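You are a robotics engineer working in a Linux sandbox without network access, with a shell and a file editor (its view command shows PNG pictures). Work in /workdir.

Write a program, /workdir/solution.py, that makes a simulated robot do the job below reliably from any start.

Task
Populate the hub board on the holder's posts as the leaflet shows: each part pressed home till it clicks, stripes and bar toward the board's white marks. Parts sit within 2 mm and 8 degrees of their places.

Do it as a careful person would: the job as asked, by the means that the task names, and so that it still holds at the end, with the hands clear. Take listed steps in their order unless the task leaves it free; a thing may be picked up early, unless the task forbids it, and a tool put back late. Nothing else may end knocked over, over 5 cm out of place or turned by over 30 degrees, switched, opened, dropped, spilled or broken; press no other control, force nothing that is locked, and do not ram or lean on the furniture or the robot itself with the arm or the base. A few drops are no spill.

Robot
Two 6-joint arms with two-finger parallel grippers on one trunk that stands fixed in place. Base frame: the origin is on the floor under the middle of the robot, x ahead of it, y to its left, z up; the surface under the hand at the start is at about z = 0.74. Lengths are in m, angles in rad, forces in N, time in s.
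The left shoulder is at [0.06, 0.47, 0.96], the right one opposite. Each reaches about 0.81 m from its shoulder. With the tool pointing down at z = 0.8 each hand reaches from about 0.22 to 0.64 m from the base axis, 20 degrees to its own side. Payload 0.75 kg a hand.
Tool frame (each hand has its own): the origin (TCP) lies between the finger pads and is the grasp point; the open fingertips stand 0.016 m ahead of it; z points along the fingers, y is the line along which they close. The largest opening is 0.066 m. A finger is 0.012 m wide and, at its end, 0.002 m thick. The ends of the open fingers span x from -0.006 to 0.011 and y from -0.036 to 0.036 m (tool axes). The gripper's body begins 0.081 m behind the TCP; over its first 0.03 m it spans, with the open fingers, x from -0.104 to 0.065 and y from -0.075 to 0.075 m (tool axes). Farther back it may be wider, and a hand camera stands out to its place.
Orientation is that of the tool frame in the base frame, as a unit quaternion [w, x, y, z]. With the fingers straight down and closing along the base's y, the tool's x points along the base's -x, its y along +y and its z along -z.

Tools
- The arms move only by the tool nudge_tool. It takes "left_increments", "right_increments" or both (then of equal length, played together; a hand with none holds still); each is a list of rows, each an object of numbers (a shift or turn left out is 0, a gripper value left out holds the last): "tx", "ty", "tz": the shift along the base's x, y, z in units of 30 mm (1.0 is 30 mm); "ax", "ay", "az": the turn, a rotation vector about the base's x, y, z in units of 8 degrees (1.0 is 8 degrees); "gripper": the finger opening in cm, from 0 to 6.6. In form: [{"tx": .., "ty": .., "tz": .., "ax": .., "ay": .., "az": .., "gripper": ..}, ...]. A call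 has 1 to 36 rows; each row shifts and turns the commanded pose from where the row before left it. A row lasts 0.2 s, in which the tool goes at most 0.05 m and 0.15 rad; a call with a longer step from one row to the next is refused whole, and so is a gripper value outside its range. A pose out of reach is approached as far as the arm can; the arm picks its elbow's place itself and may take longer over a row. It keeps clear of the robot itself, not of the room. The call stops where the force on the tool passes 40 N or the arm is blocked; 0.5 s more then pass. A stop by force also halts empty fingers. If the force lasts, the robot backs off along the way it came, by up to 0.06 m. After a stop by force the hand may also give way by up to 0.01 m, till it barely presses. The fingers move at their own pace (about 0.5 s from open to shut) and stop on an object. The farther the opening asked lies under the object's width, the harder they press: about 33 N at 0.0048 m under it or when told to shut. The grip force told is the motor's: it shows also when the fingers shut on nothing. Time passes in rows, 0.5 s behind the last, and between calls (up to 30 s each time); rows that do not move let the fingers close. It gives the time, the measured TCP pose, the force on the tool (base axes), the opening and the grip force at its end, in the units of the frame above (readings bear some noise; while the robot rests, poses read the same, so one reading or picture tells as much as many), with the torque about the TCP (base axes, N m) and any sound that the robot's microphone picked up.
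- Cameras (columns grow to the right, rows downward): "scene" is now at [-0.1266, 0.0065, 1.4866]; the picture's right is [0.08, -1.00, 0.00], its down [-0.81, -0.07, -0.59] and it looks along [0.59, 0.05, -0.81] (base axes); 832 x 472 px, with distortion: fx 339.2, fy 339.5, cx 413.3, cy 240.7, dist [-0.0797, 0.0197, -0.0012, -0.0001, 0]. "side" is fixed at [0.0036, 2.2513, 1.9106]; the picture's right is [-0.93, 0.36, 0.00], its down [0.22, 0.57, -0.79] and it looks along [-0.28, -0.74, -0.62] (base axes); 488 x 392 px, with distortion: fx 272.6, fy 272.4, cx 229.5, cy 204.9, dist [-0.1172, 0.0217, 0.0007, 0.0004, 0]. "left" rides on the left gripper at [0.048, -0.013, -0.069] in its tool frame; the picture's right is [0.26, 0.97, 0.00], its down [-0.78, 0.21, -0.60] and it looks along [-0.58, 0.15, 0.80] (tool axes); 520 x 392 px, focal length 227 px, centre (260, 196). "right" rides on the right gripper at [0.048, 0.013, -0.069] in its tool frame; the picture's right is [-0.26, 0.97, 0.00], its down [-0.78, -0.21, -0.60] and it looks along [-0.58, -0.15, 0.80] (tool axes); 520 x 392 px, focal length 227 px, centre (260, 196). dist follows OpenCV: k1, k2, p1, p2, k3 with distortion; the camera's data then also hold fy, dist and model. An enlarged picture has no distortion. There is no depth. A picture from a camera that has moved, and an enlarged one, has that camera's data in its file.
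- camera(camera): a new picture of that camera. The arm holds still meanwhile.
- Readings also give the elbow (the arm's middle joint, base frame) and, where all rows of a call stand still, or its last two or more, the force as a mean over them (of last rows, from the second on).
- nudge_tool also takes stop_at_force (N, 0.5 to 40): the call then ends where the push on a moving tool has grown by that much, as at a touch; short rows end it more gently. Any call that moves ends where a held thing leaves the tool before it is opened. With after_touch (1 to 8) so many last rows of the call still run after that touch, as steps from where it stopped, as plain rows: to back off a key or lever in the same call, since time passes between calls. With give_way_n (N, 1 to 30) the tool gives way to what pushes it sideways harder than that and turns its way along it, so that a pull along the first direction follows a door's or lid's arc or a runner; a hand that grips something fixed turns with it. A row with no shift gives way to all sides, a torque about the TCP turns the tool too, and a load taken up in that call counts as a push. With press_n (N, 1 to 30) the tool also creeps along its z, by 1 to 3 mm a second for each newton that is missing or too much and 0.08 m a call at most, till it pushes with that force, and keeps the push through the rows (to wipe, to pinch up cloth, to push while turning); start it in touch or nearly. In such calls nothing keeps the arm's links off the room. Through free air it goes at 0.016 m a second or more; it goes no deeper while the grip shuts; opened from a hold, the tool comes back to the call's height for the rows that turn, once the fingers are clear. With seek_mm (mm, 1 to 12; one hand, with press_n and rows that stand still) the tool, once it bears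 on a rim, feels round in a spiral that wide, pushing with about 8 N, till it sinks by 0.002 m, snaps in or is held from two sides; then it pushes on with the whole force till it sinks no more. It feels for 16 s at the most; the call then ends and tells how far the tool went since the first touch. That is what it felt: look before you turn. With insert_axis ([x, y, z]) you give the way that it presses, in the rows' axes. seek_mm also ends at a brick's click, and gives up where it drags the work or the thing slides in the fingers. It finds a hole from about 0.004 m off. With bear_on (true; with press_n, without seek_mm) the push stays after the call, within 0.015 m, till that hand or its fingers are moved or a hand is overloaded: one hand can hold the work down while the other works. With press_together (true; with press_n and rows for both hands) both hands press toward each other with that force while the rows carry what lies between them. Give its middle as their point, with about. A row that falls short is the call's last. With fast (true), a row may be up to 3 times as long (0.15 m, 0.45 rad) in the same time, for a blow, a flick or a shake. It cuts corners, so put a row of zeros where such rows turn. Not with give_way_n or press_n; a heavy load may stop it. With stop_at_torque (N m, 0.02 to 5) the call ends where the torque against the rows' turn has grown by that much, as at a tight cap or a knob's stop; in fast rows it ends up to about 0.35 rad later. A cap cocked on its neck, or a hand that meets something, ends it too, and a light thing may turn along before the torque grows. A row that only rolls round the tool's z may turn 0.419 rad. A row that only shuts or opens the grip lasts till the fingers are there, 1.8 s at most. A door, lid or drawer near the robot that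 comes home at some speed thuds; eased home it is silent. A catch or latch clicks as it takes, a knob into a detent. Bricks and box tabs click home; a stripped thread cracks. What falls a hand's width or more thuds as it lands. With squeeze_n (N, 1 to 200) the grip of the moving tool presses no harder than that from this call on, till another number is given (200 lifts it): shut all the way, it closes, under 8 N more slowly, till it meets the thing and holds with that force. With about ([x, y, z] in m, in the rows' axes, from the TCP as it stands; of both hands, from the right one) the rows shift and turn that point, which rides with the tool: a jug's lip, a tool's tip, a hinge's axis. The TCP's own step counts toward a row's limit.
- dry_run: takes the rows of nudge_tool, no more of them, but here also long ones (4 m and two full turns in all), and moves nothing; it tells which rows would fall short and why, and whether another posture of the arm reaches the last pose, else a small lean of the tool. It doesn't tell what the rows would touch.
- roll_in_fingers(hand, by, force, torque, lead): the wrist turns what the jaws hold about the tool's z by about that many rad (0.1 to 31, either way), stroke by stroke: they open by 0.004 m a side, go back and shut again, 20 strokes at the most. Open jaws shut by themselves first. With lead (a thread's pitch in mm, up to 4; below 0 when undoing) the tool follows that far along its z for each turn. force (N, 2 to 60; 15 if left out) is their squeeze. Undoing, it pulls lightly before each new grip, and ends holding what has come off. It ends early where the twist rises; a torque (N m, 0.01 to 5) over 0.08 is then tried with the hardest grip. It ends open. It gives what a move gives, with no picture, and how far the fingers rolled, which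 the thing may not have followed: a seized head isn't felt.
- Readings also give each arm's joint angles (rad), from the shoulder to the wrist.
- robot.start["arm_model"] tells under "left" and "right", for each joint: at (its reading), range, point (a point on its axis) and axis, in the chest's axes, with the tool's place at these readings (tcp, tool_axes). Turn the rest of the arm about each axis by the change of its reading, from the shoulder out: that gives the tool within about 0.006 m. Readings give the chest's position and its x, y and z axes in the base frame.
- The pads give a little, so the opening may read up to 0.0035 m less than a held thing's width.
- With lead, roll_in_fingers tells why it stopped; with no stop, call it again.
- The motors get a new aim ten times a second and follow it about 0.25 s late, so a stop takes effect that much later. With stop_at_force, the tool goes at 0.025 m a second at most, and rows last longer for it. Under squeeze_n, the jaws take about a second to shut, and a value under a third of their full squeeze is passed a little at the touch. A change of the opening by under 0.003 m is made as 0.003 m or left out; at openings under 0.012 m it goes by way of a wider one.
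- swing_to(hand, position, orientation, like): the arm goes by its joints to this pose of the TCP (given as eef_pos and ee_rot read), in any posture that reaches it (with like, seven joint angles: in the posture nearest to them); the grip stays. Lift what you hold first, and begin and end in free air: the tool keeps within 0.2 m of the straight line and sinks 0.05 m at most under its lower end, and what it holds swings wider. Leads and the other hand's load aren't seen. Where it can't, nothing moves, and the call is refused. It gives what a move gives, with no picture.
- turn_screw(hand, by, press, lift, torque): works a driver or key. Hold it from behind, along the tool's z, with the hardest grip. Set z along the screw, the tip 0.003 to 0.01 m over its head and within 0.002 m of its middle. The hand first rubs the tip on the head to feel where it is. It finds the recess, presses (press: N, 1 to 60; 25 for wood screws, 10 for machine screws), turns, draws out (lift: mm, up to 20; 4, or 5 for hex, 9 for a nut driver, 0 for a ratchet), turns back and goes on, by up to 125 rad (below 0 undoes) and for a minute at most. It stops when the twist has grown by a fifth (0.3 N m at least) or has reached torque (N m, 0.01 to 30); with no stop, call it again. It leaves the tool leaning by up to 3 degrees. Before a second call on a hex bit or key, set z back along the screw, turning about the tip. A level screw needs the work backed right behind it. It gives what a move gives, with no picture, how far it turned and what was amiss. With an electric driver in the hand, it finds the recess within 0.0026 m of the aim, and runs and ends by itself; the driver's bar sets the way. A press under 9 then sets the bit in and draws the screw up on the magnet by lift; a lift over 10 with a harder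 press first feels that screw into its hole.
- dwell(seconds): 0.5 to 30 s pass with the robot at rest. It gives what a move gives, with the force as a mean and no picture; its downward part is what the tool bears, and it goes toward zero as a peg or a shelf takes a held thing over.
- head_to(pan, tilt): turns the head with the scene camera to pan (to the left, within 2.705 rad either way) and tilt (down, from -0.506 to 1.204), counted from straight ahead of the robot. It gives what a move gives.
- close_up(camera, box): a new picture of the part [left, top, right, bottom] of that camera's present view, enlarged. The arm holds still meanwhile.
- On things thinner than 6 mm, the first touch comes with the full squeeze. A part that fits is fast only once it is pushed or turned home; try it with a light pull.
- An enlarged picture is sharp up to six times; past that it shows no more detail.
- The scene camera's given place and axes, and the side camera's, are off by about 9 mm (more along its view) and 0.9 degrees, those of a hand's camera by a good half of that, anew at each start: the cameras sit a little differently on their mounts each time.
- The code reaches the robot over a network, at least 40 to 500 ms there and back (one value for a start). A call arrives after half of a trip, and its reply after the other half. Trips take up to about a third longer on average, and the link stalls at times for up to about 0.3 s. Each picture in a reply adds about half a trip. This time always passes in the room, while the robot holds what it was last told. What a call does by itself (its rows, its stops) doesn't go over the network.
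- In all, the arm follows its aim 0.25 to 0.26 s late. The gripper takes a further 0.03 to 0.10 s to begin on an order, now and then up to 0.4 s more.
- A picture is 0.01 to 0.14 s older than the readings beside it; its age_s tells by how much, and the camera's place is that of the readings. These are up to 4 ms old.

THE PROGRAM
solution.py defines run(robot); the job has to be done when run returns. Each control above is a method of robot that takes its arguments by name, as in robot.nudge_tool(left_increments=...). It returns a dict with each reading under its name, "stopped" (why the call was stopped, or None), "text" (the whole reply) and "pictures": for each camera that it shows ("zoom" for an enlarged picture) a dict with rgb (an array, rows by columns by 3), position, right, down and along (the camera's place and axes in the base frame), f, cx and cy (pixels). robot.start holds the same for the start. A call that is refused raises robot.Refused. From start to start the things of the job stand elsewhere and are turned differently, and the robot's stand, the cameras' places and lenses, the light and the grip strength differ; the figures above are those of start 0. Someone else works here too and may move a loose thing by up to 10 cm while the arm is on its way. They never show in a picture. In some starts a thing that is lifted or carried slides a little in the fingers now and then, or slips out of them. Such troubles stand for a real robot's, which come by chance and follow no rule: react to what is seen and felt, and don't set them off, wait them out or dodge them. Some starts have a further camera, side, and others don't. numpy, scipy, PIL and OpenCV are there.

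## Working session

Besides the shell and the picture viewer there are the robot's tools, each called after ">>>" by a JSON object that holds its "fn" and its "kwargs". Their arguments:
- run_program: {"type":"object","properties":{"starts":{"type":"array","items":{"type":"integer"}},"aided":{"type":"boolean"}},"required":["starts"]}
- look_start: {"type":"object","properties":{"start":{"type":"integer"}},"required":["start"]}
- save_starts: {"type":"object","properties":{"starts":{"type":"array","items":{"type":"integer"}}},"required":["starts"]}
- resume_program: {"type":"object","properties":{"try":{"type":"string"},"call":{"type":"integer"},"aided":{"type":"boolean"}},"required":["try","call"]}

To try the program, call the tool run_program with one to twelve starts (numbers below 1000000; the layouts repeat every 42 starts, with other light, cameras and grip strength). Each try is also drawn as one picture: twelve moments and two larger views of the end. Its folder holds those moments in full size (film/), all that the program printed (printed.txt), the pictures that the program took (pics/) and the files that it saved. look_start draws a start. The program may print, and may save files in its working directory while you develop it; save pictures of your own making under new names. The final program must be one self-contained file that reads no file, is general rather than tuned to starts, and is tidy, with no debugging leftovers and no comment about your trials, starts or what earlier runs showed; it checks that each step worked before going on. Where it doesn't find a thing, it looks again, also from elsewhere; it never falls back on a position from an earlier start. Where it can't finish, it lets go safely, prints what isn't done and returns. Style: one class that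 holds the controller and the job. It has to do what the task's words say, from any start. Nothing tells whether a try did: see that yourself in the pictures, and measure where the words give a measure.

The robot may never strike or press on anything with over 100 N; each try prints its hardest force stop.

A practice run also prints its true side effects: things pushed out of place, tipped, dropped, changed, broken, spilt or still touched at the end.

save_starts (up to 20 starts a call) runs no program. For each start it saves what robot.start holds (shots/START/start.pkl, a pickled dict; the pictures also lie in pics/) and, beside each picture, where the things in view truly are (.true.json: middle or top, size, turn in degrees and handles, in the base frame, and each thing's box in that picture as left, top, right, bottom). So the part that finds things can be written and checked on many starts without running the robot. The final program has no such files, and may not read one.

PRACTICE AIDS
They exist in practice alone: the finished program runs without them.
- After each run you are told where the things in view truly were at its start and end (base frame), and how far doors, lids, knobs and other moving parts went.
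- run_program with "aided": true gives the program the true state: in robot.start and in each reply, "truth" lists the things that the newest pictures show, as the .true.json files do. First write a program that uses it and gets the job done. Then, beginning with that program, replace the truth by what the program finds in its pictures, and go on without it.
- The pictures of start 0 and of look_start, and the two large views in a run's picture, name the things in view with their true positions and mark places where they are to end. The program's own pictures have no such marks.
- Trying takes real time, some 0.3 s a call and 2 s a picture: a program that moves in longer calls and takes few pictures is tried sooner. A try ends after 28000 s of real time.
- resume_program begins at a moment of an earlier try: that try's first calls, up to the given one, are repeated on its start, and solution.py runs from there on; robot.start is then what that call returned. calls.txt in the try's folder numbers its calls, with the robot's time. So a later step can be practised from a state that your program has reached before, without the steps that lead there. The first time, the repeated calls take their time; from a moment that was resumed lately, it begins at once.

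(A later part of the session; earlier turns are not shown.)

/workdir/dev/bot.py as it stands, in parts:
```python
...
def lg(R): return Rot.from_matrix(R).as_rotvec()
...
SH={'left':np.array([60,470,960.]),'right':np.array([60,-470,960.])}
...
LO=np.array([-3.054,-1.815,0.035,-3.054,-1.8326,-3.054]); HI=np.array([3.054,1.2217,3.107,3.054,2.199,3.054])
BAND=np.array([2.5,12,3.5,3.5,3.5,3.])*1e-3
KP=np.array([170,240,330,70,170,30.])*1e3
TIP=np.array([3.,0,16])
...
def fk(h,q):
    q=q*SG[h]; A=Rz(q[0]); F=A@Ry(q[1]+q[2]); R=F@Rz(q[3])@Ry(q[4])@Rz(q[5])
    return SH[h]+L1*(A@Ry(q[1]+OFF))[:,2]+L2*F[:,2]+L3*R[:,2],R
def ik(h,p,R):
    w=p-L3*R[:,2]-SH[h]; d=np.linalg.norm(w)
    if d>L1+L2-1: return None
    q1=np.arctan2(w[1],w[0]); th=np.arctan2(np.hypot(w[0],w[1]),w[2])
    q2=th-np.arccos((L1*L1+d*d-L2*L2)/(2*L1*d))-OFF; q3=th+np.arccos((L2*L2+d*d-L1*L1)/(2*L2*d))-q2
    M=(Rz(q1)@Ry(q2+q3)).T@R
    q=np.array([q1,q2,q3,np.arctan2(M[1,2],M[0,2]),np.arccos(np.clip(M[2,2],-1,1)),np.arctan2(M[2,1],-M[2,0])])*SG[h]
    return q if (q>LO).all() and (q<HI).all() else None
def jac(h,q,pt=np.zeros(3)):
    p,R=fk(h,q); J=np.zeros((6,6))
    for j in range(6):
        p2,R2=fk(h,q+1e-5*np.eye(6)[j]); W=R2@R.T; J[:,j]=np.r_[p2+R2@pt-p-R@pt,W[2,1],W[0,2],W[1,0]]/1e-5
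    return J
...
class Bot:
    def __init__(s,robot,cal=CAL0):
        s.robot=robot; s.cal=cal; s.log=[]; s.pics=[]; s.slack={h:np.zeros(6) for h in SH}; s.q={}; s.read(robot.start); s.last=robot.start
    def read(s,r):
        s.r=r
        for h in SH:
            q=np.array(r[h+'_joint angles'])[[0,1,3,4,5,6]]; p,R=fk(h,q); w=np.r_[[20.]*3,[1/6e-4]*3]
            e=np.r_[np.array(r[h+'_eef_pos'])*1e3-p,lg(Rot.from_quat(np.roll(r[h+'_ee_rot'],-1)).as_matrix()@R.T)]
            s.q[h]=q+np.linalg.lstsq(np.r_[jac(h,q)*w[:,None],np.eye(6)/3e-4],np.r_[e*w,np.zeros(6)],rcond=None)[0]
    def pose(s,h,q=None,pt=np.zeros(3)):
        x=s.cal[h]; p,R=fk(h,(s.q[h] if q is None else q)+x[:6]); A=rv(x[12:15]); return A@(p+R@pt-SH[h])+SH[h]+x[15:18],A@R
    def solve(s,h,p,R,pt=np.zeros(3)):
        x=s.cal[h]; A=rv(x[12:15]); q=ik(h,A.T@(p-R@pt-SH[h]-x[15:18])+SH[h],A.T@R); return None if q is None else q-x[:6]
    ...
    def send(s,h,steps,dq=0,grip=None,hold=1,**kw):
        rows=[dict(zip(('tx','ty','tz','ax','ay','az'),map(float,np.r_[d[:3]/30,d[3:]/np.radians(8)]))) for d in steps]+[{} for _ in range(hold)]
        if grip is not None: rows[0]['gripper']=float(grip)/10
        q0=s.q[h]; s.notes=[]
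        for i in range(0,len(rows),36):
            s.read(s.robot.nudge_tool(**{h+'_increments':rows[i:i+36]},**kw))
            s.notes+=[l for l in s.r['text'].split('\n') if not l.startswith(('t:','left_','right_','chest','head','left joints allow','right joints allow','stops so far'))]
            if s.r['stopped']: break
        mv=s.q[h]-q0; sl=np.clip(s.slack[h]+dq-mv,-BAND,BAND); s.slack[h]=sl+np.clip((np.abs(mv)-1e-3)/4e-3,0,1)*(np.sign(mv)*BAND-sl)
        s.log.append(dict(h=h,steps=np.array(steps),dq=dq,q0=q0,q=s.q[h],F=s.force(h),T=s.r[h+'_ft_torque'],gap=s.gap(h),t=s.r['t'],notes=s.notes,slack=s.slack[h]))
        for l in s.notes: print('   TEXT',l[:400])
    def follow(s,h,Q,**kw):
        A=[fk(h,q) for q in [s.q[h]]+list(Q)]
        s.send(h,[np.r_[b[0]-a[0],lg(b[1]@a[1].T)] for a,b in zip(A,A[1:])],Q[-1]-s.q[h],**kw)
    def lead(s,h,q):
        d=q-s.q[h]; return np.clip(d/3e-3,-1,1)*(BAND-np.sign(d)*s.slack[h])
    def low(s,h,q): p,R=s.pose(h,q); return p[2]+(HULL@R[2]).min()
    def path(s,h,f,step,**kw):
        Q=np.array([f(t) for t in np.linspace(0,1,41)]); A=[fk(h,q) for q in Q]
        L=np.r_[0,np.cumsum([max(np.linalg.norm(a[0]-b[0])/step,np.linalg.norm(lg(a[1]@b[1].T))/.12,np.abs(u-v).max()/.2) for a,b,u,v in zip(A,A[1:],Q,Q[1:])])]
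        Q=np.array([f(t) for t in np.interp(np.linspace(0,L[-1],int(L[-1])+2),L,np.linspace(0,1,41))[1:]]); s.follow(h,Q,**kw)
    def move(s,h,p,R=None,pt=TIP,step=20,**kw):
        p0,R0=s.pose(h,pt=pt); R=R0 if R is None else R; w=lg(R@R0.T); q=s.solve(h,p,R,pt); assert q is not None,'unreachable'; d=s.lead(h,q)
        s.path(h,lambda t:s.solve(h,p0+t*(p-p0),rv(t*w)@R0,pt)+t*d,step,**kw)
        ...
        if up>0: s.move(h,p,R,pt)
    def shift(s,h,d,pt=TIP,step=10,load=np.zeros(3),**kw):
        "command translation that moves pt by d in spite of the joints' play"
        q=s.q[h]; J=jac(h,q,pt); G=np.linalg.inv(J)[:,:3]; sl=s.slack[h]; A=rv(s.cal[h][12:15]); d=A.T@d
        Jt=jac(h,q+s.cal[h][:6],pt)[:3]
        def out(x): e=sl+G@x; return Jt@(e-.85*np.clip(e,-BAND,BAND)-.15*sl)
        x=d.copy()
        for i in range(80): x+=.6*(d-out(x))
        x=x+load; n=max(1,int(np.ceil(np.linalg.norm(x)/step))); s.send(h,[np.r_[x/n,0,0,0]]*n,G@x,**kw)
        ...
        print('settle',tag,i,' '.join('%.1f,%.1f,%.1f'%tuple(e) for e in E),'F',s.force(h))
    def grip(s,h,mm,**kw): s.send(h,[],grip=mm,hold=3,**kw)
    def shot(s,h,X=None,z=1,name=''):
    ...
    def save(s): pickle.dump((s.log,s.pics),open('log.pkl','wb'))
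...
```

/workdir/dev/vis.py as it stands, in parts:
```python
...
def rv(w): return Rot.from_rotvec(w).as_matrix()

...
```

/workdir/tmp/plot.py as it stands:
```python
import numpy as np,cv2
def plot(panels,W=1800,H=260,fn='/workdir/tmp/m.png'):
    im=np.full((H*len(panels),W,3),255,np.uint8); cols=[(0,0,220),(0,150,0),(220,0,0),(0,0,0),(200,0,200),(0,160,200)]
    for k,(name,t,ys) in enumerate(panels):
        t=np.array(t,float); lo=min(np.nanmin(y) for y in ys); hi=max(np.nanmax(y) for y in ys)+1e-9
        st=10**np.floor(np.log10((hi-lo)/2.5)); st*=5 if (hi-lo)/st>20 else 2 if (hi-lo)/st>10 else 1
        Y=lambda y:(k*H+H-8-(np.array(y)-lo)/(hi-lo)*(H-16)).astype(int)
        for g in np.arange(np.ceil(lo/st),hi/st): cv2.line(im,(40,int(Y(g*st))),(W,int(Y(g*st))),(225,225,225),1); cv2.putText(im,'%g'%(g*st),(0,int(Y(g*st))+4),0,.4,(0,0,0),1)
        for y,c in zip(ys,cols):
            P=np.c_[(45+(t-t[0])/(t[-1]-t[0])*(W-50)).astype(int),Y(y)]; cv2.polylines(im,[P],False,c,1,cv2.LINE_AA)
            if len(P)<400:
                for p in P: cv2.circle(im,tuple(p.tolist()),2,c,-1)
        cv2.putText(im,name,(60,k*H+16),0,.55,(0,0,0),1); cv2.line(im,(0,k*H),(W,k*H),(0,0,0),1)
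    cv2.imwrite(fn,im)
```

View /workdir/tmp/m.png

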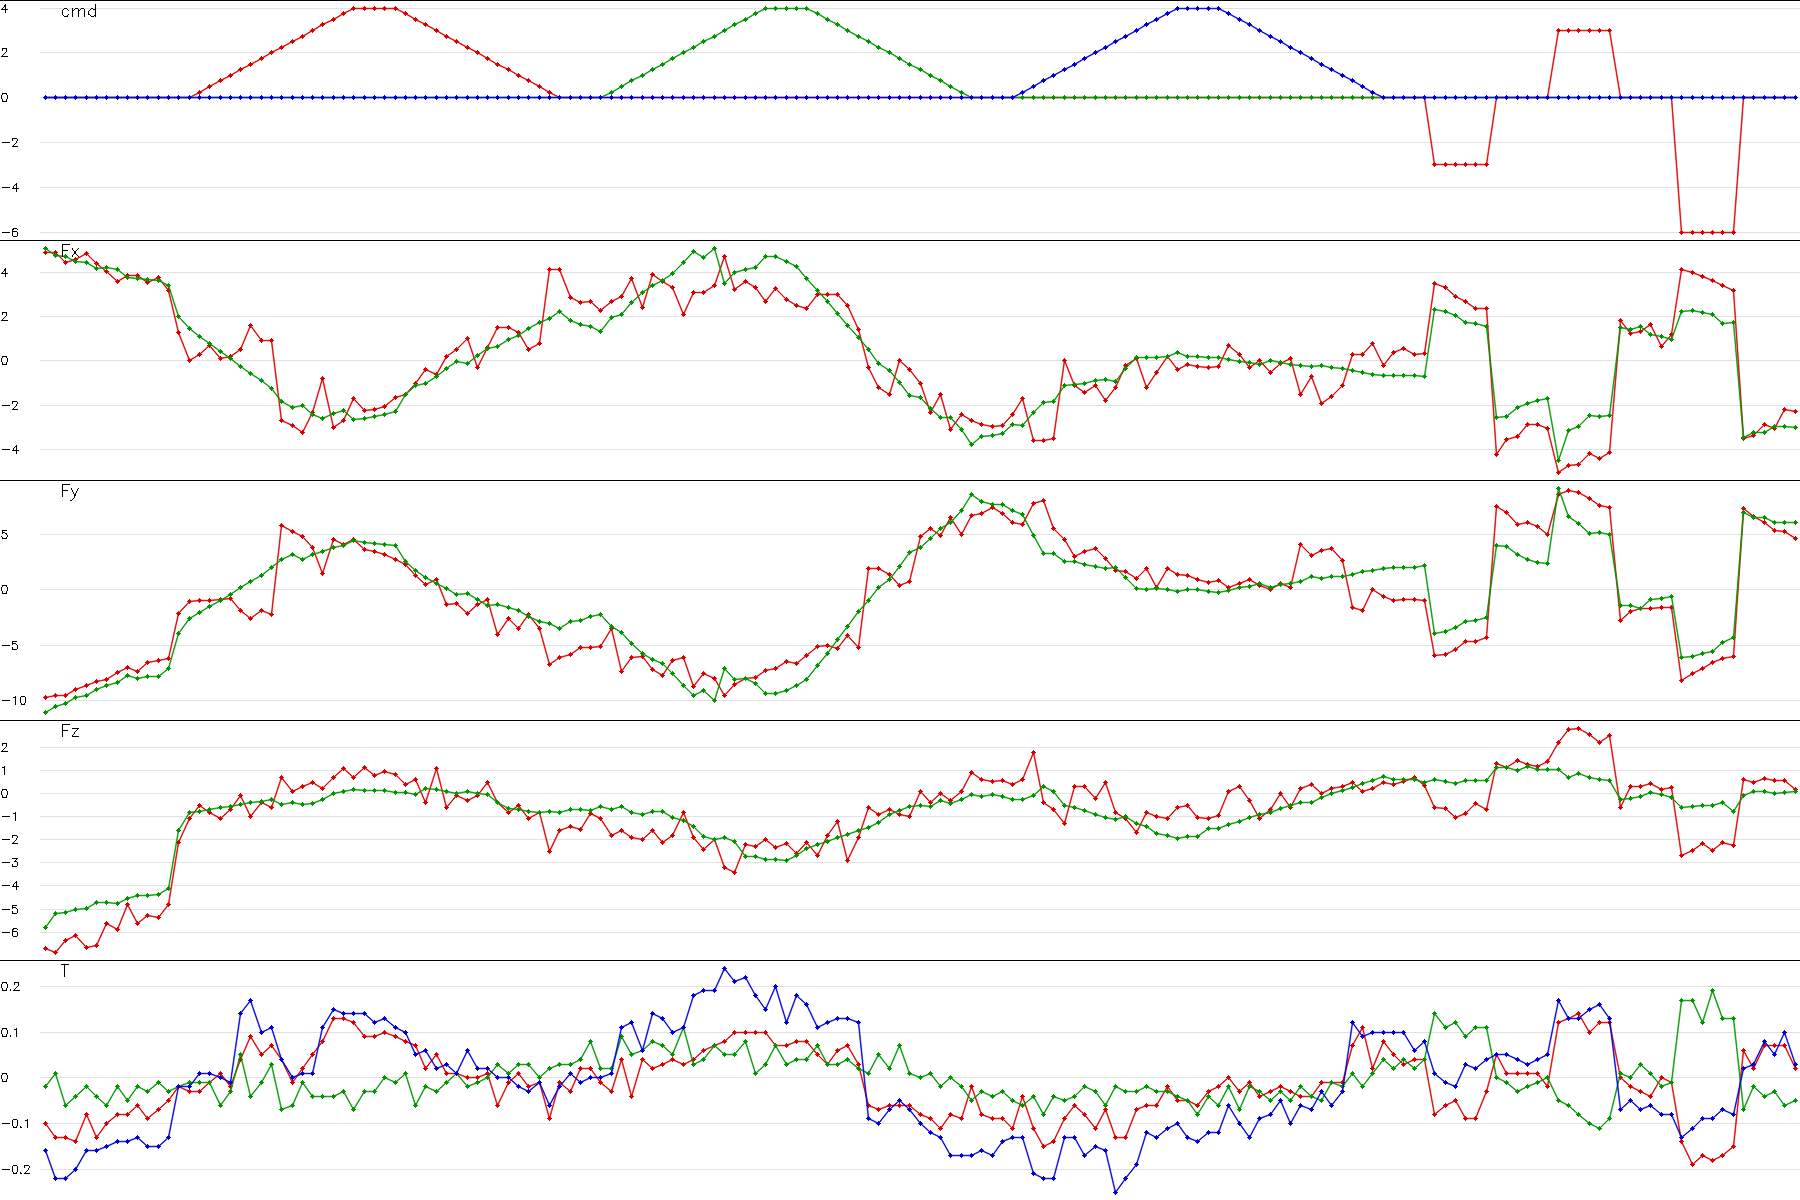

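```bash
cd /workdir
python - <<'E'
s=open('/workdir/dev/bot.py').read()
s=s.replace("BAND=np.array([2.5,12,3.5,3.5,3.5,3.])*1e-3","BLO,BHI=-np.array([3,19,6,3.5,3.5,3.5])*1e-3,np.array([3,13,6,3.5,3.5,3.5])*1e-3\nRATE=np.array([.06,.03,.1,.01,.02,0]); SLIP=np.array([1.1,1.8,2.5,1.3,1.3,1.5])*1e-3")
s=s.replace("s.q={};","s.q={}; s.C={}; s.P={h:np.eye(12)*1e-5 for h in SH};").replace("s.read(robot.start);","s.read(robot.start); s.qf=dict(s.q); s.t={h:s.r['t'] for h in SH};")
s=s.replace("""            s.q[h]=q+np.linalg.lstsq(np.r_[jac(h,q)*w[:,None],np.eye(6)/3e-4],np.r_[e*w,np.zeros(6)],rcond=None)[0]
    def pose""","""            A=jac(h,q)*w[:,None]; s.C[h]=np.linalg.inv(A.T@A+np.eye(6)/3e-4**2); s.q[h]=q+s.C[h]@A.T@(e*w)
    def observe(s,h,dq):
        dt=s.r['t']-s.t[h]; s.t[h]=s.r['t']; a=1-np.exp(-RATE*dt); sl=s.slack[h]; dq=np.reshape(dq,(-1,6)); raw=sl+dq.sum(0)
        for d in dq: sl=np.clip(sl+d,1.3*BLO,1.3*BHI)
        r=s.q[h]-s.qf[h]-a*sl; slip=np.abs(r)>SLIP; big=np.abs(dq).sum(0)>BHI-BLO
        F=np.block([[np.eye(6),np.diag(a)],[np.zeros((6,6)),np.diag(1-a)]]); keep=np.tile(~slip,2); P=F@s.P[h]@F.T*np.outer(keep,keep)
        P+=np.diag(np.r_[np.where(slip,1e-2,np.array([.03,.03,.06,.15,.15,.2])*1e-3),np.where(slip,.25*BHI,.08*BHI+.2*np.abs(dq.sum(0)))]**2)
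        K=P[:,:6]@np.linalg.inv(P[:6,:6]+s.C[h]); x=K@r; s.P[h]=P-K@P[:6]; s.qf[h]=s.qf[h]+a*sl+x[:6]
        s.slack[h]=np.where(slip,np.clip(np.where(big,sl,np.sign(r)),BLO,BHI),sl*(1-a)+x[6:])
    def pose""")
a=s.index("        mv=s.q[h]-q0; sl="); b=s.index("        s.log.append")
s=s[:a]+"        s.observe(h,np.zeros(6)+dq)\n"+s[b:]
s=s.replace("for a,b in zip(A,A[1:])],Q[-1]-s.q[h],**kw)","for a,b in zip(A,A[1:])],np.diff(np.r_[[s.q[h]],Q],axis=0),**kw)")
s=s.replace("return np.clip(d/3e-3,-1,1)*(BAND-np.sign(d)*s.slack[h])","return np.clip(np.abs(d)/3e-3,0,1)*(np.where(d>0,BHI,BLO)-s.slack[h])")
a=s.index("    def shift"); b=s.index("    def grip")
s=s[:a]+'''    def shift(s,h,d,pt=TIP,hold=1,feed=np.zeros(3),**kw):
        "one step of the fine servo: a pure shift that loads each main joint so that it slides or creeps its share of d"
        q=s.q[h]; G=np.linalg.inv(jac(h,q))[:,:3]; J=jac(h,q+s.cal[h][:6],pt)[:3]; A=rv(s.cal[h][12:15]); sl=s.slack[h]; H=np.linalg.inv(G[:3]); wrist=np.zeros(3)
        for i in range(6):
            e=np.linalg.solve(J[:,:3],A.T@d-J[:,3:]@wrist); v=np.linalg.solve(J[:,:3],A.T@feed); edge=np.where(e>0,BHI[:3],BLO[:3])
            want=np.where(np.abs(e)>FAR,edge+e-np.sign(e)*FAR*.5,np.clip((e/HORIZON+v)/RATE[:3],.75*BLO[:3],.75*BHI[:3]))
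            x=H@(want-sl[:3]); w=(sl+G@x)[3:]; wrist=.5*wrist+.5*(w-np.clip(w,BLO[3:],BHI[3:]))
        n=int(np.linalg.norm(x)/10)+1; s.send(h,[np.r_[x/n,0,0,0]]*n,G@x,hold=hold,**kw)
    def settle(s,h,p,pt=TIP,tol=(.2,.2,.3),n=25,tag=''):
        E=[]
        for i in range(n+1):
            e=p-s.pose(h,pt=pt)[0]; E.append(e)
            if i and (np.abs(E[-2:])<tol).all() or i==n: break
            s.shift(h,e,pt)
        print('settle',tag,i,' '.join('%.1f'%np.linalg.norm(e) for e in E))
'''+s[b:]
s=s.replace("KP=np","FAR=np.array([2.5,4,6])*1e-3; HORIZON=3.5\nKP=np")
open('/workdir/dev/bot.py','w').write(s)
E
cat > solution.py <<'E'
import sys; sys.path.insert(0,'/workdir/dev')
from bot import *
def run(robot):
    robot.start=robot.nudge_tool(left_increments=[{}])
    c=Bot(robot); h='left'; rng=np.random.default_rng(0)
    try:
        p0,R=c.pose(h,pt=TIP); p0=p0+[0,0,20]
        for k in range(5):
            p=p0+np.r_[rng.uniform(-25,35),rng.uniform(-40,40),0]
            c.move(h,p+[0,0,20],R); c.move(h,p+[0,0,3],R)
            for d,n in(([0,0,0],16),(np.r_[rng.normal(0,.6,2),0],10)):
                for i in range(n): c.shift(h,p+d-c.pose(h,pt=TIP)[0]); c.log[-1]['e']=c.pose(h,pt=TIP)[0]-p-d
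            for i in range(10):
                e=p+d-c.pose(h,pt=TIP)[0]; c.shift(h,e*[1,1,0],feed=np.array([0,0,-.15])); c.log[-1]['e']=c.pose(h,pt=TIP)[0]-p-d
    finally: c.save()
E
cat > tmp/g7.py <<'E'
import sys,glob; sys.path.insert(0,'dev'); sys.path.insert(0,'tmp')
from bot import *
from plot import plot
L,P=pickle.load(open(sorted(glob.glob('runs/*'))[-1]+'/log.pkl','rb')); L=[l for l in L if 'e' in l]; n=np.arange(len(L))
E=np.array([l['e'] for l in L]); S=np.array([l['slack'] for l in L])*1e3; V=np.array([l['q']-l['q0'] for l in L])*1e3
plot([('err',n,list(np.clip(E,-2,2).T))]+[('q%d slack, move x4'%(j+1),n,[S[:,j],np.clip(V[:,j]*4,-16,16)]) for j in range(3)]+[('wrist moves',n,list(np.clip(V[:,3:5],-5,5).T))],H=260)
E
```

```text
(no output)
```

>>> {"fn": "resume_program", "kwargs": {"try": "runs/021_start0", "call": 127}}

```text
start 0: the program ran to its end; ended at 407 s after 191 calls; force stops 0; side effects: hb fuse1 is still touched; picture: runs/025_start0/film.png
truly, at the start (base frame, m): large hub board middle [0.516, 0.145, 0.769], turned -90.0 degrees; upright usb socket middle [0.322, 0.211, 0.753], turned -118.0 degrees; small capacitor middle [0.329, -0.122, 0.754], turned 101.0 degrees; square usb socket middle [0.297, 0.115, 0.755], turned -147.0 degrees; box fuse middle [0.344, 0.031, 0.752], turned -138.0 degrees; small capacitor middle [0.536, -0.104, 0.754], turned -45.0 degrees; large capacitor middle [0.326, -0.052, 0.756], turned 38.0 degrees; upright usb socket middle [0.32, -0.006, 0.753], turned 173.0 degrees; tall crystal middle [0.322, -0.084, 0.752], turned -12.0 degrees; small capacitor middle [0.308, 0.068, 0.754], turned 59.0 degrees; upright usb socket middle [0.477, -0.134, 0.753], turned -34.0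 degrees; power jack middle [0.358, 0.077, 0.755], turned 143.0 degrees; chip module middle [0.259, -0.167, 0.746], turned 103.0 degrees; small capacitor middle [0.52, -0.248, 0.744], turned -148.0 degrees; box fuse middle [0.441, 0.141, 0.752], turned -164.0 degrees; choke coil middle [0.549, -0.161, 0.756], turned 37.0 degrees
truly, at the end (base frame, m): large hub board middle [0.471, -0.005, 0.772], turned -90.0 degrees; upright usb socket middle [0.322, 0.211, 0.753], turned -118.0 degrees; square usb socket middle [0.297, 0.115, 0.755], turned -147.0 degrees; box fuse middle [0.473, 0.012, 0.796], turned 90.0 degrees; small capacitor middle [0.536, -0.104, 0.754], turned -45.0 degrees; large capacitor middle [0.326, -0.052, 0.756], turned 38.0 degrees; upright usb socket middle [0.32, -0.006, 0.753], turned 173.0 degrees; small capacitor middle [0.308, 0.068, 0.754], turned 59.0 degrees; power jack middle [0.359, 0.077, 0.755], turned 148.0 degrees; chip module middle [0.259, -0.167, 0.746], turned 103.0 degrees; box fuse middle [0.441, 0.141, 0.752], turned -164.0 degrees; choke coil middle [0.549, -0.161, 0.756], turned 37.0 degrees; upright usb socket middle [0.286, -0.234, 0.747], turned -9.0 degrees; board holder middle [0.471, -0.005, 0.761], turned -90.0 degrees; hub kit board middle [0.441, -0.005, 0.752], turned -90.0 degrees; hub board leaflet middle [0.777, -0.075, 0.873], turned -104.0 degrees
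```

```bash
cd /workdir; python tmp/g7.py; ls -l --time-style=full-iso runs/024_start0 runs/025_start0| cut -c30-
```

```text
256 1970-01-01 00:00:00.000000000 +0000 calls.txt
096 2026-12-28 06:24:59.529355438 +0000 film
255 1970-01-01 00:00:00.000000000 +0000 film.png
191 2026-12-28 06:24:40.945356272 +0000 log.pkl
096 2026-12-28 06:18:23.191158834 +0000 pics
  0 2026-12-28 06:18:22.577373264 +0000 printed.txt
801 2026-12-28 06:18:22.326001139 +0000 solution.py



074 1970-01-01 00:00:00.000000000 +0000 calls.txt
096 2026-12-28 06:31:11.285338742 +0000 film
292 1970-01-01 00:00:00.000000000 +0000 film.png
087 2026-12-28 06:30:51.481281021 +0000 log.pkl
096 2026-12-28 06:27:36.147749878 +0000 pics
  0 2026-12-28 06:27:35.482695468 +0000 printed.txt
763 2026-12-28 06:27:35.204897007 +0000 solution.py
```

View /workdir/tmp/m.png

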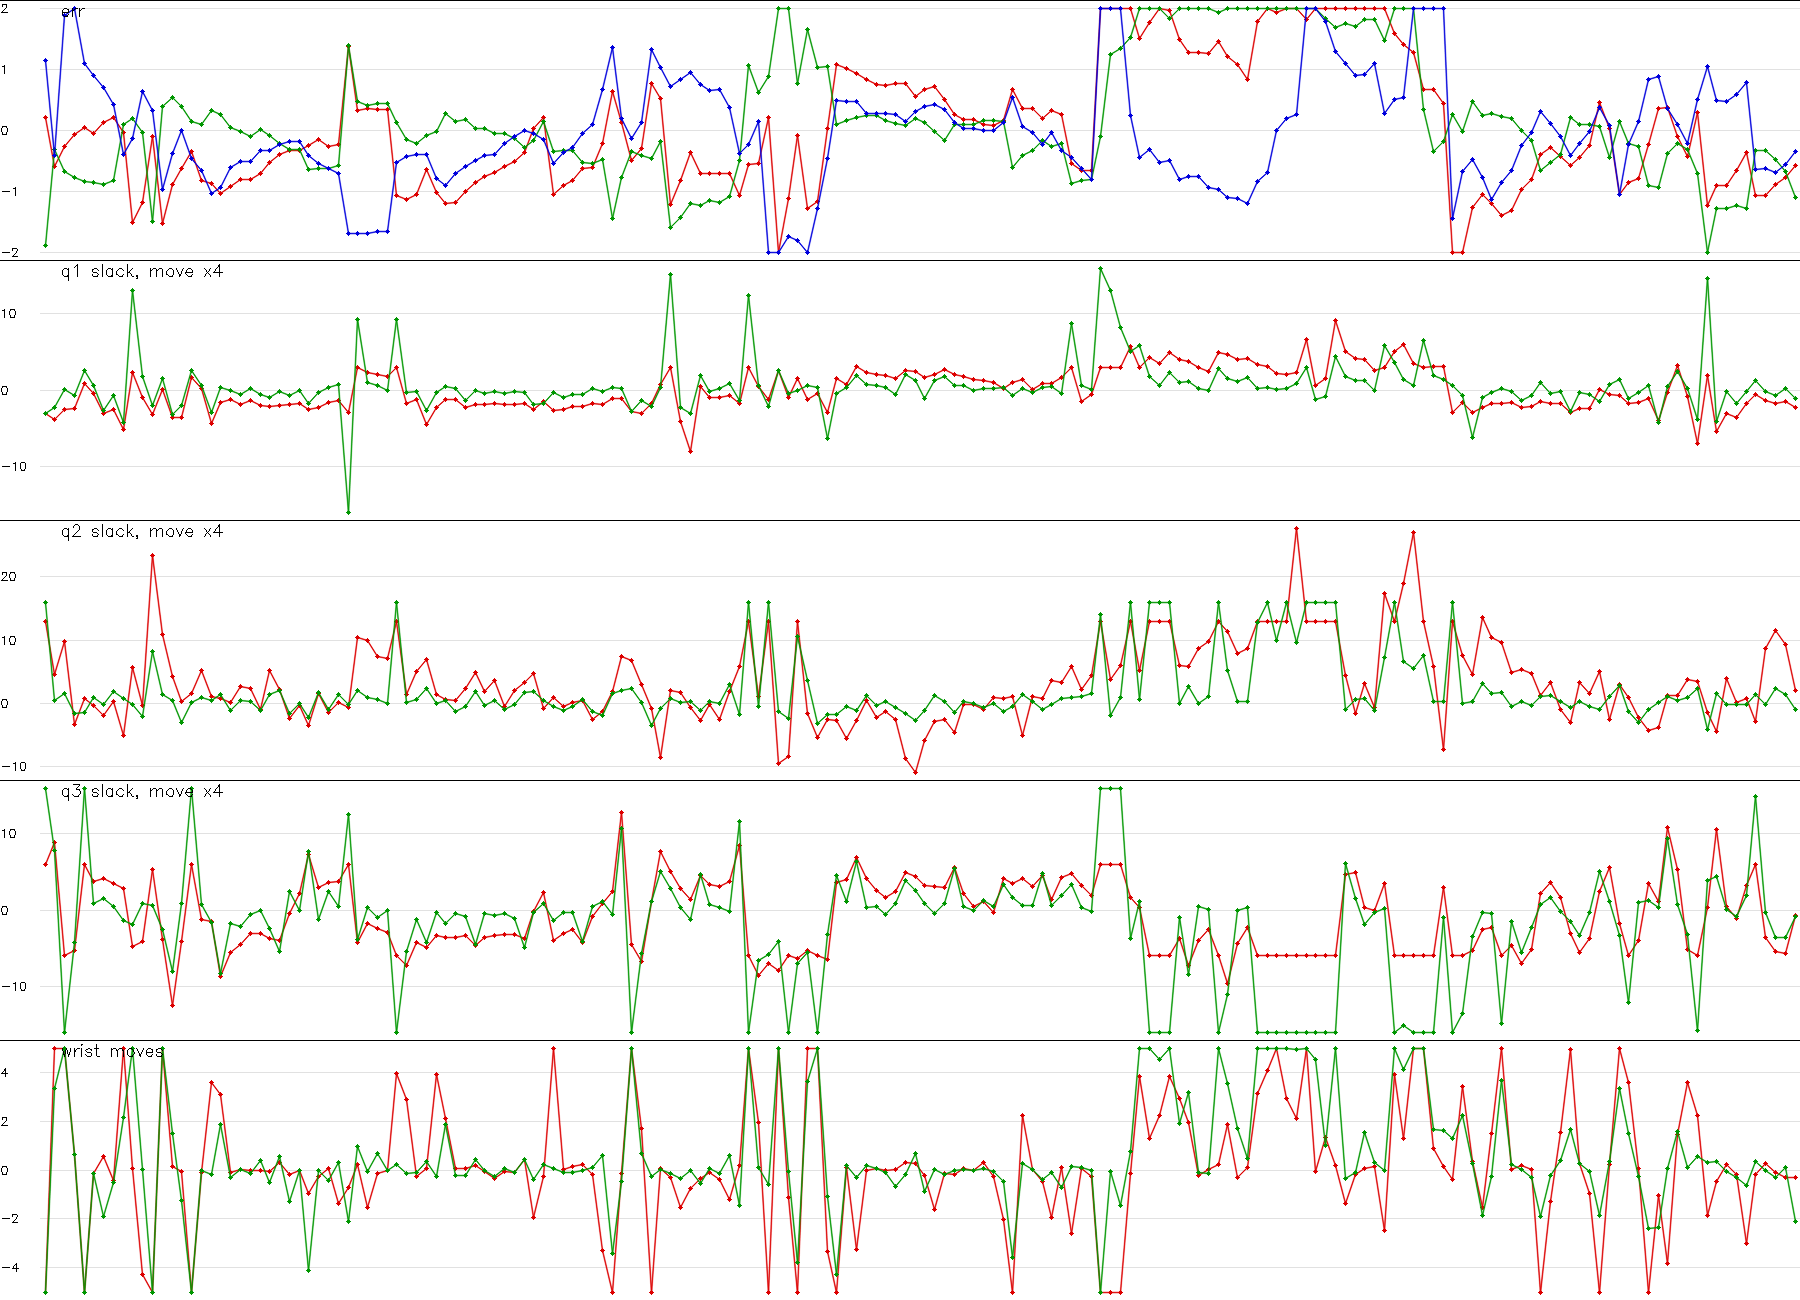

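```bash
cd /workdir; cat > tmp/g8.py <<'E'
import sys,glob; sys.path.insert(0,'dev'); sys.path.insert(0,'tmp')
from bot import *
L,P=pickle.load(open('runs/023_start0/log.pkl','rb')); h='left'
Q=np.array([l['q'] for l in L]); D=np.cumsum([l['steps'].sum(0)[:3] for l in L],0); D-=D[14]; p0,R0=fk(h,Q[14]); Qc=np.array([ik(h,p0+d,R0) for d in D])
np.set_printoptions(precision=1)
for i in list(range(12,36))+list(range(44,52))+list(range(74,86)):
    l=L[i]; print(i,D[i],'S',(Qc[i]-Q[i])*1e3,'F',l['F'],l['T'],np.round(fk(h,Q[i])[0]-p0,1))
E
python tmp/g8.py
```

```text
12 [0. 0. 0.] S [  0.5 -12.9   1.3   1.8   1.9   0. ] F [ 3.2 -6.2 -4.8] [-0.05, -0.03, -0.13] [-0.3  1.2 -7. ]
13 [0. 0. 0.] S [-0.2 -3.8 -0.2 -0.3 -0.  -0.2] F [ 1.3 -2.2 -2.1] [-0.02, -0.02, -0.02] [-0.4  0.5 -2.4]
14 [0. 0. 0.] S [ 0.  0. -0.  0.  0. -0.] F [ 0.  -1.1 -1.1] [-0.03, -0.01, -0.02] [0. 0. 0.]
15 [0.2 0.  0. ] S [-0.4  0.3 -0.7  0.2 -0.1 -0.6] F [ 0.3 -1.  -0.5] [-0.03, -0.01, 0.01] [0. 0. 0.]
16 [0.5 0.  0. ] S [-0.9  0.8 -1.4  0.3 -0.4 -1.2] F [ 0.7 -1.  -0.8] [-0.01, -0.01, 0.01] [ 0.  -0.   0.1]
17 [0.8 0.  0. ] S [-1.3  1.2 -2.1  0.5 -0.5 -1.9] F [ 0.1 -0.9 -1.1] [0.01, -0.06, 0.0] [ 0.  -0.   0.1]
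18 [1. 0. 0.] S [-1.7  1.5 -2.8  0.7 -0.6 -2.5] F [ 0.2 -0.8 -0.7] [-0.02, -0.03, -0.01] [ 0.  -0.   0.1]
19 [1.2 0.  0. ] S [-2.2  2.  -3.6  0.8 -0.8 -3.1] F [ 0.5 -1.9 -0.1] [0.04, 0.05, 0.14] [ 0.  -0.   0.2]
20 [1.5 0.  0. ] S [-2.6  2.4 -4.3  1.  -1.  -3.8] F [ 1.6 -2.6 -1. ] [0.09, -0.04, 0.17] [ 0.  -0.   0.2]
21 [1.8 0.  0. ] S [-3.   2.7 -5.   1.2 -1.1 -4.4] F [ 0.9 -1.9 -0.4] [0.05, -0.01, 0.1] [ 0.  -0.   0.2]
22 [2. 0. 0.] S [-3.4  3.1 -5.8  1.3 -1.4 -5. ] F [ 0.9 -2.2 -0.6] [0.07, 0.03, 0.11] [0.  0.1 0.2]
23 [2.2 0.  0. ] S [-3.9  3.4 -6.4  1.4 -1.5 -2.7] F [-2.7  5.8  0.7] [0.04, -0.07, 0.04] [ 0.  -0.   0.2]
24 [2.5 0.  0. ] S [-4.3  3.7 -6.8  1.7 -1.5 -3.3] F [-2.9  5.2  0.1] [-0.01, -0.06, 0.0] [ 0.1 -0.1  0.3]
25 [2.8 0.  0. ] S [-4.9  3.6 -6.2  1.7 -1.9 -3.9] F [-3.2  4.8  0.3] [0.02, -0.01, 0.01] [ 0.1 -0.4  0.4]
26 [3. 0. 0.] S [-5.2  4.  -6.7  2.1 -1.6 -4.3] F [-2.3  3.8  0.5] [0.05, -0.04, 0.01] [ 0.2 -0.5  0.5]
27 [3.2 0.  0. ] S [-5.7  4.4 -7.2  2.1 -1.7 -5.2] F [-0.8  1.5  0.2] [0.08, -0.04, 0.11] [ 0.2 -0.6  0.6]
28 [3.5 0.  0. ] S [-4.2  5.  -7.6  1.4 -1.6 -3.9] F [-3.   4.5  0.7] [0.13, -0.04, 0.15] [1.1 0.  0.7]
29 [3.8 0.  0. ] S [-4.1  5.2 -7.7  1.2 -2.  -4.5] F [-2.7  4.1  1.1] [0.13, -0.03, 0.14] [1.4 0.2 0.8]
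30 [4. 0. 0.] S [-4.4  5.6 -8.3  1.7 -1.7 -4.9] F [-1.7  4.5  0.7] [0.12, -0.07, 0.14] [1.4 0.  0.9]
31 [4. 0. 0.] S [-4.3  5.5 -8.   1.7 -1.5 -4.9] F [-2.2  3.6  1.1] [0.09, -0.03, 0.14] [ 1.5 -0.   0.9]
32 [4. 0. 0.] S [-4.3  5.5 -7.8  1.8 -1.4 -4.9] F [-2.2  3.4  0.8] [0.09, -0.03, 0.12] [ 1.6 -0.1  1. ]
33 [4. 0. 0.] S [-4.3  5.4 -7.7  1.8 -1.6 -5.2] F [-2.1  3.2  0.9] [0.1, 0.0, 0.13] [ 1.6 -0.1  1. ]
34 [4. 0. 0.] S [-3.9  5.3 -7.6  1.9 -1.5 -5.2] F [-1.6  2.8  0.8] [0.09, -0.01, 0.11] [1.8 0.  0.9]
35 [3.8 0.  0. ] S [-3.4  4.5 -6.   1.1 -1.5 -4.6] F [-1.5  2.3  0.4] [0.08, 0.01, 0.1] [ 1.8 -0.1  0.9]
44 [1.5 0.  0. ] S [ 0.7  2.  -1.2  0.6  1.4  0.9] F [ 1.5 -4.  -0.4] [-0.06, 0.03, 0.0] [1.8 0.  0.8]
45 [1.2 0.  0. ] S [ 1.1  1.6 -0.4  0.7  1.3  1.7] F [ 1.5 -2.6 -0.8] [-0.01, 0.01, 0.0] [1.8 0.  0.8]
46 [1. 0. 0.] S [ 1.4  1.2 -0.1  0.5  1.5  2.6] F [ 1.3 -3.5 -0.5] [0.01, 0.03, -0.02] [1.7 0.1 0.7]
47 [0.8 0.  0. ] S [1.9 0.9 0.6 0.3 1.6 3.2] F [ 0.5 -2.2 -1.1] [-0.02, 0.03, -0.03] [1.7 0.1 0.7]
48 [0.5 0.  0. ] S [2.2 0.5 1.  0.1 1.6 3.8] F [ 0.8 -3.5 -0.8] [-0.01, 0.0, -0.01] [1.7 0.2 0.6]
49 [0.2 0.  0. ] S [2.5 0.2 0.9 0.2 1.9 2.7] F [ 4.1 -6.7 -2.5] [-0.09, 0.02, -0.06] [1.5 0.3 0.4]
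50 [0. 0. 0.] S [ 2.7 -0.1  1.5 -0.2  1.6  3.1] F [ 4.1 -6.1 -1.6] [-0.01, 0.03, -0.02] [1.4 0.3 0.4]
51 [0. 0. 0.] S [2.8 0.3 0.5 0.  2.  3. ] F [ 2.9 -5.9 -1.4] [-0.03, 0.03, 0.01] [1.3 0.5 0.3]
74 [0. 4. 0.] S [-1.4 -6.4  5.6 -3.  -2.8  6. ] F [ 2.4 -5.9 -2.1] [0.08, 0.04, 0.16] [-0.6  3.5 -2.2]
75 [0.  3.8 0. ] S [-1.2 -5.6  4.2 -2.5 -2.4  5.3] F [ 3.  -5.1 -2.7] [0.05, 0.07, 0.11] [-0.6  3.5 -2.1]
76 [0.  3.5 0. ] S [-1.  -4.9  2.7 -1.9 -1.9  4.6] F [ 3.  -5.  -1.8] [0.03, 0.03, 0.12] [-0.6  3.5 -2.1]
77 [0.  3.2 0. ] S [-0.8 -4.   1.2 -1.3 -1.4  3.8] F [ 3.  -5.3 -1.2] [0.06, 0.03, 0.13] [-0.6  3.5 -2. ]
78 [0. 3. 0.] S [-0.6 -3.3 -0.2 -0.7 -0.9  3.1] F [ 2.5 -4.1 -2.9] [0.07, 0.04, 0.13] [-0.6  3.5 -2. ]
79 [0.  2.8 0. ] S [-0.3 -2.4 -1.8 -0.2 -0.6  2.4] F [ 1.4 -5.2 -1.9] [0.03, 0.02, 0.12] [-0.5  3.6 -2. ]
80 [0.  2.5 0. ] S [-0.2 -1.7 -3.1  0.4  0.1  1.6] F [-0.3  1.9 -0.6] [-0.06, 0.01, -0.09] [-0.5  3.5 -2. ]
81 [0.  2.2 0. ] S [-0.2 -0.7 -4.4  1.   0.5  0.9] F [-1.2  1.9 -0.9] [-0.07, 0.05, -0.1] [-0.6  3.3 -1.7]
82 [0. 2. 0.] S [ 0.1  0.1 -5.5  1.4  1.3 -0.2] F [-1.5  1.4 -0.7] [-0.06, 0.02, -0.07] [-0.5  3.2 -1.6]
83 [0.  1.8 0. ] S [ 0.2  1.1 -6.9  2.   1.8 -0.9] F [ 0.   0.4 -0.9] [-0.06, 0.07, -0.05] [-0.5  3.1 -1.4]
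84 [0.  1.5 0. ] S [ 0.4  1.9 -8.3  2.5  2.2 -1.7] F [-0.4  0.7 -1. ] [-0.06, 0.01, -0.07] [-0.5  3.1 -1.3]
85 [0.  1.2 0. ] S [ 0.6  2.2 -8.7  2.9  2.3 -2.3] F [-1.   4.8  0.1] [-0.08, 0.0, -0.1] [-0.5  2.9 -1.2]
```

```bash
cd /workdir; cat > solution.py <<'E'
import sys; sys.path.insert(0,'/workdir/dev')
from bot import *
def run(robot):
    robot.start=robot.nudge_tool(left_increments=[{}])
    c=Bot(robot); h='left'
    try:
        c.send(h,[np.r_[0,0,15.,0,0,0]])
        c.read(robot.dwell(seconds=25)); qc=c.q[h].copy()
        def step(dq):
            nonlocal qc
            A=[fk(h,q) for q in (qc,qc+dq)]; qc=qc+dq
            c.send(h,[np.r_[b[0]-a[0],lg(b[1]@a[1].T)] for a,b in zip(A,A[1:])],dq,hold=2)
        step(np.zeros(6))
        for j in (2,1,0,4):
            for a in [1]*9+[-1]*18+[1]*9+[8,-8,9,-9,-4,4,4,-4]: step(np.eye(6)[j]*a*1e-3)
    finally: c.save()
E
cat > tmp/g9.py <<'E'
import sys,glob; sys.path.insert(0,'dev'); sys.path.insert(0,'tmp')
from bot import *
from plot import plot
L,P=pickle.load(open(sorted(glob.glob('runs/*'))[-1]+'/log.pkl','rb')); h='left'; L=L[1:]
Q=np.array([l['q'] for l in L]); Qc=np.cumsum([l['dq'] for l in L],0); n=np.arange(len(L)); F=np.array([l['F'] for l in L]); T=np.array([l['T'] for l in L])
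J=jac(h,Q[0]); J[:3]/=1e3; A=-np.linalg.inv(J.T)[:3]; tau=np.linalg.solve(A[:,:3],F.T).T; dQ=(Q-Q[0])*1e3
plot([('q%d: q red, cmd green, q+tau/200 blue'%(j+1),n,[dQ[:,j],Qc[:,j]*1e3,dQ[:,j]+tau[:,j]*5]) for j in range(3)]+[('q4 q5 q6 cmd5',n,list(dQ[:,3:].T)+[Qc[:,4]*1e3]),('T',n,list(T.T))],H=270)
E
```

```text
(no output)
```

>>> {"fn": "resume_program", "kwargs": {"try": "runs/021_start0", "call": 127}}

```text
start 0: the program ran to its end; ended at 449 s after 180 calls; force stops 0; side effects: hb fuse1 is still touched; picture: runs/026_start0/film.png
truly, at the start (base frame, m): large hub board middle [0.516, 0.145, 0.769], turned -90.0 degrees; upright usb socket middle [0.322, 0.211, 0.753], turned -118.0 degrees; small capacitor middle [0.329, -0.122, 0.754], turned 101.0 degrees; square usb socket middle [0.297, 0.115, 0.755], turned -147.0 degrees; box fuse middle [0.344, 0.031, 0.752], turned -138.0 degrees; small capacitor middle [0.536, -0.104, 0.754], turned -45.0 degrees; large capacitor middle [0.326, -0.052, 0.756], turned 38.0 degrees; upright usb socket middle [0.32, -0.006, 0.753], turned 173.0 degrees; tall crystal middle [0.322, -0.084, 0.752], turned -12.0 degrees; small capacitor middle [0.308, 0.068, 0.754], turned 59.0 degrees; upright usb socket middle [0.477, -0.134, 0.753], turned -34.0 degrees; power jack middle [0.358, 0.077, 0.755], turned 143.0 degrees; chip module middle [0.259, -0.167, 0.746], turned 103.0 degrees; small capacitor middle [0.52, -0.248, 0.744], turned -148.0 degrees; box fuse middle [0.441, 0.141, 0.752], turned -164.0 degrees; choke coil middle [0.549, -0.161, 0.756], turned 37.0 degrees
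truly, at the end (base frame, m): large hub board middle [0.471, -0.005, 0.772], turned -90.0 degrees; upright usb socket middle [0.322, 0.211, 0.753], turned -118.0 degrees; square usb socket middle [0.297, 0.115, 0.755], turned -147.0 degrees; box fuse middle [0.445, 0.009, 0.788], turned 90.0 degrees; small capacitor middle [0.536, -0.104, 0.754], turned -45.0 degrees; large capacitor middle [0.326, -0.052, 0.756], turned 38.0 degrees; upright usb socket middle [0.32, -0.006, 0.753], turned 173.0 degrees; small capacitor middle [0.308, 0.068, 0.754], turned 59.0 degrees; power jack middle [0.359, 0.077, 0.755], turned 148.0 degrees; chip module middle [0.259, -0.167, 0.746], turned 103.0 degrees; box fuse middle [0.441, 0.141, 0.752], turned -164.0 degrees; choke coil middle [0.549, -0.161, 0.756], turned 37.0 degrees; upright usb socket middle [0.286, -0.234, 0.747], turned -9.0 degrees; hub kit board middle [0.441, -0.005, 0.752], turned -90.0 degrees; board holder middle [0.471, -0.005, 0.761], turned -90.0 degrees; hub board leaflet middle [0.777, -0.075, 0.873], turned -104.0 degrees
```

```bash
cd /workdir; python tmp/g9.py
```

```text
(no output)
```

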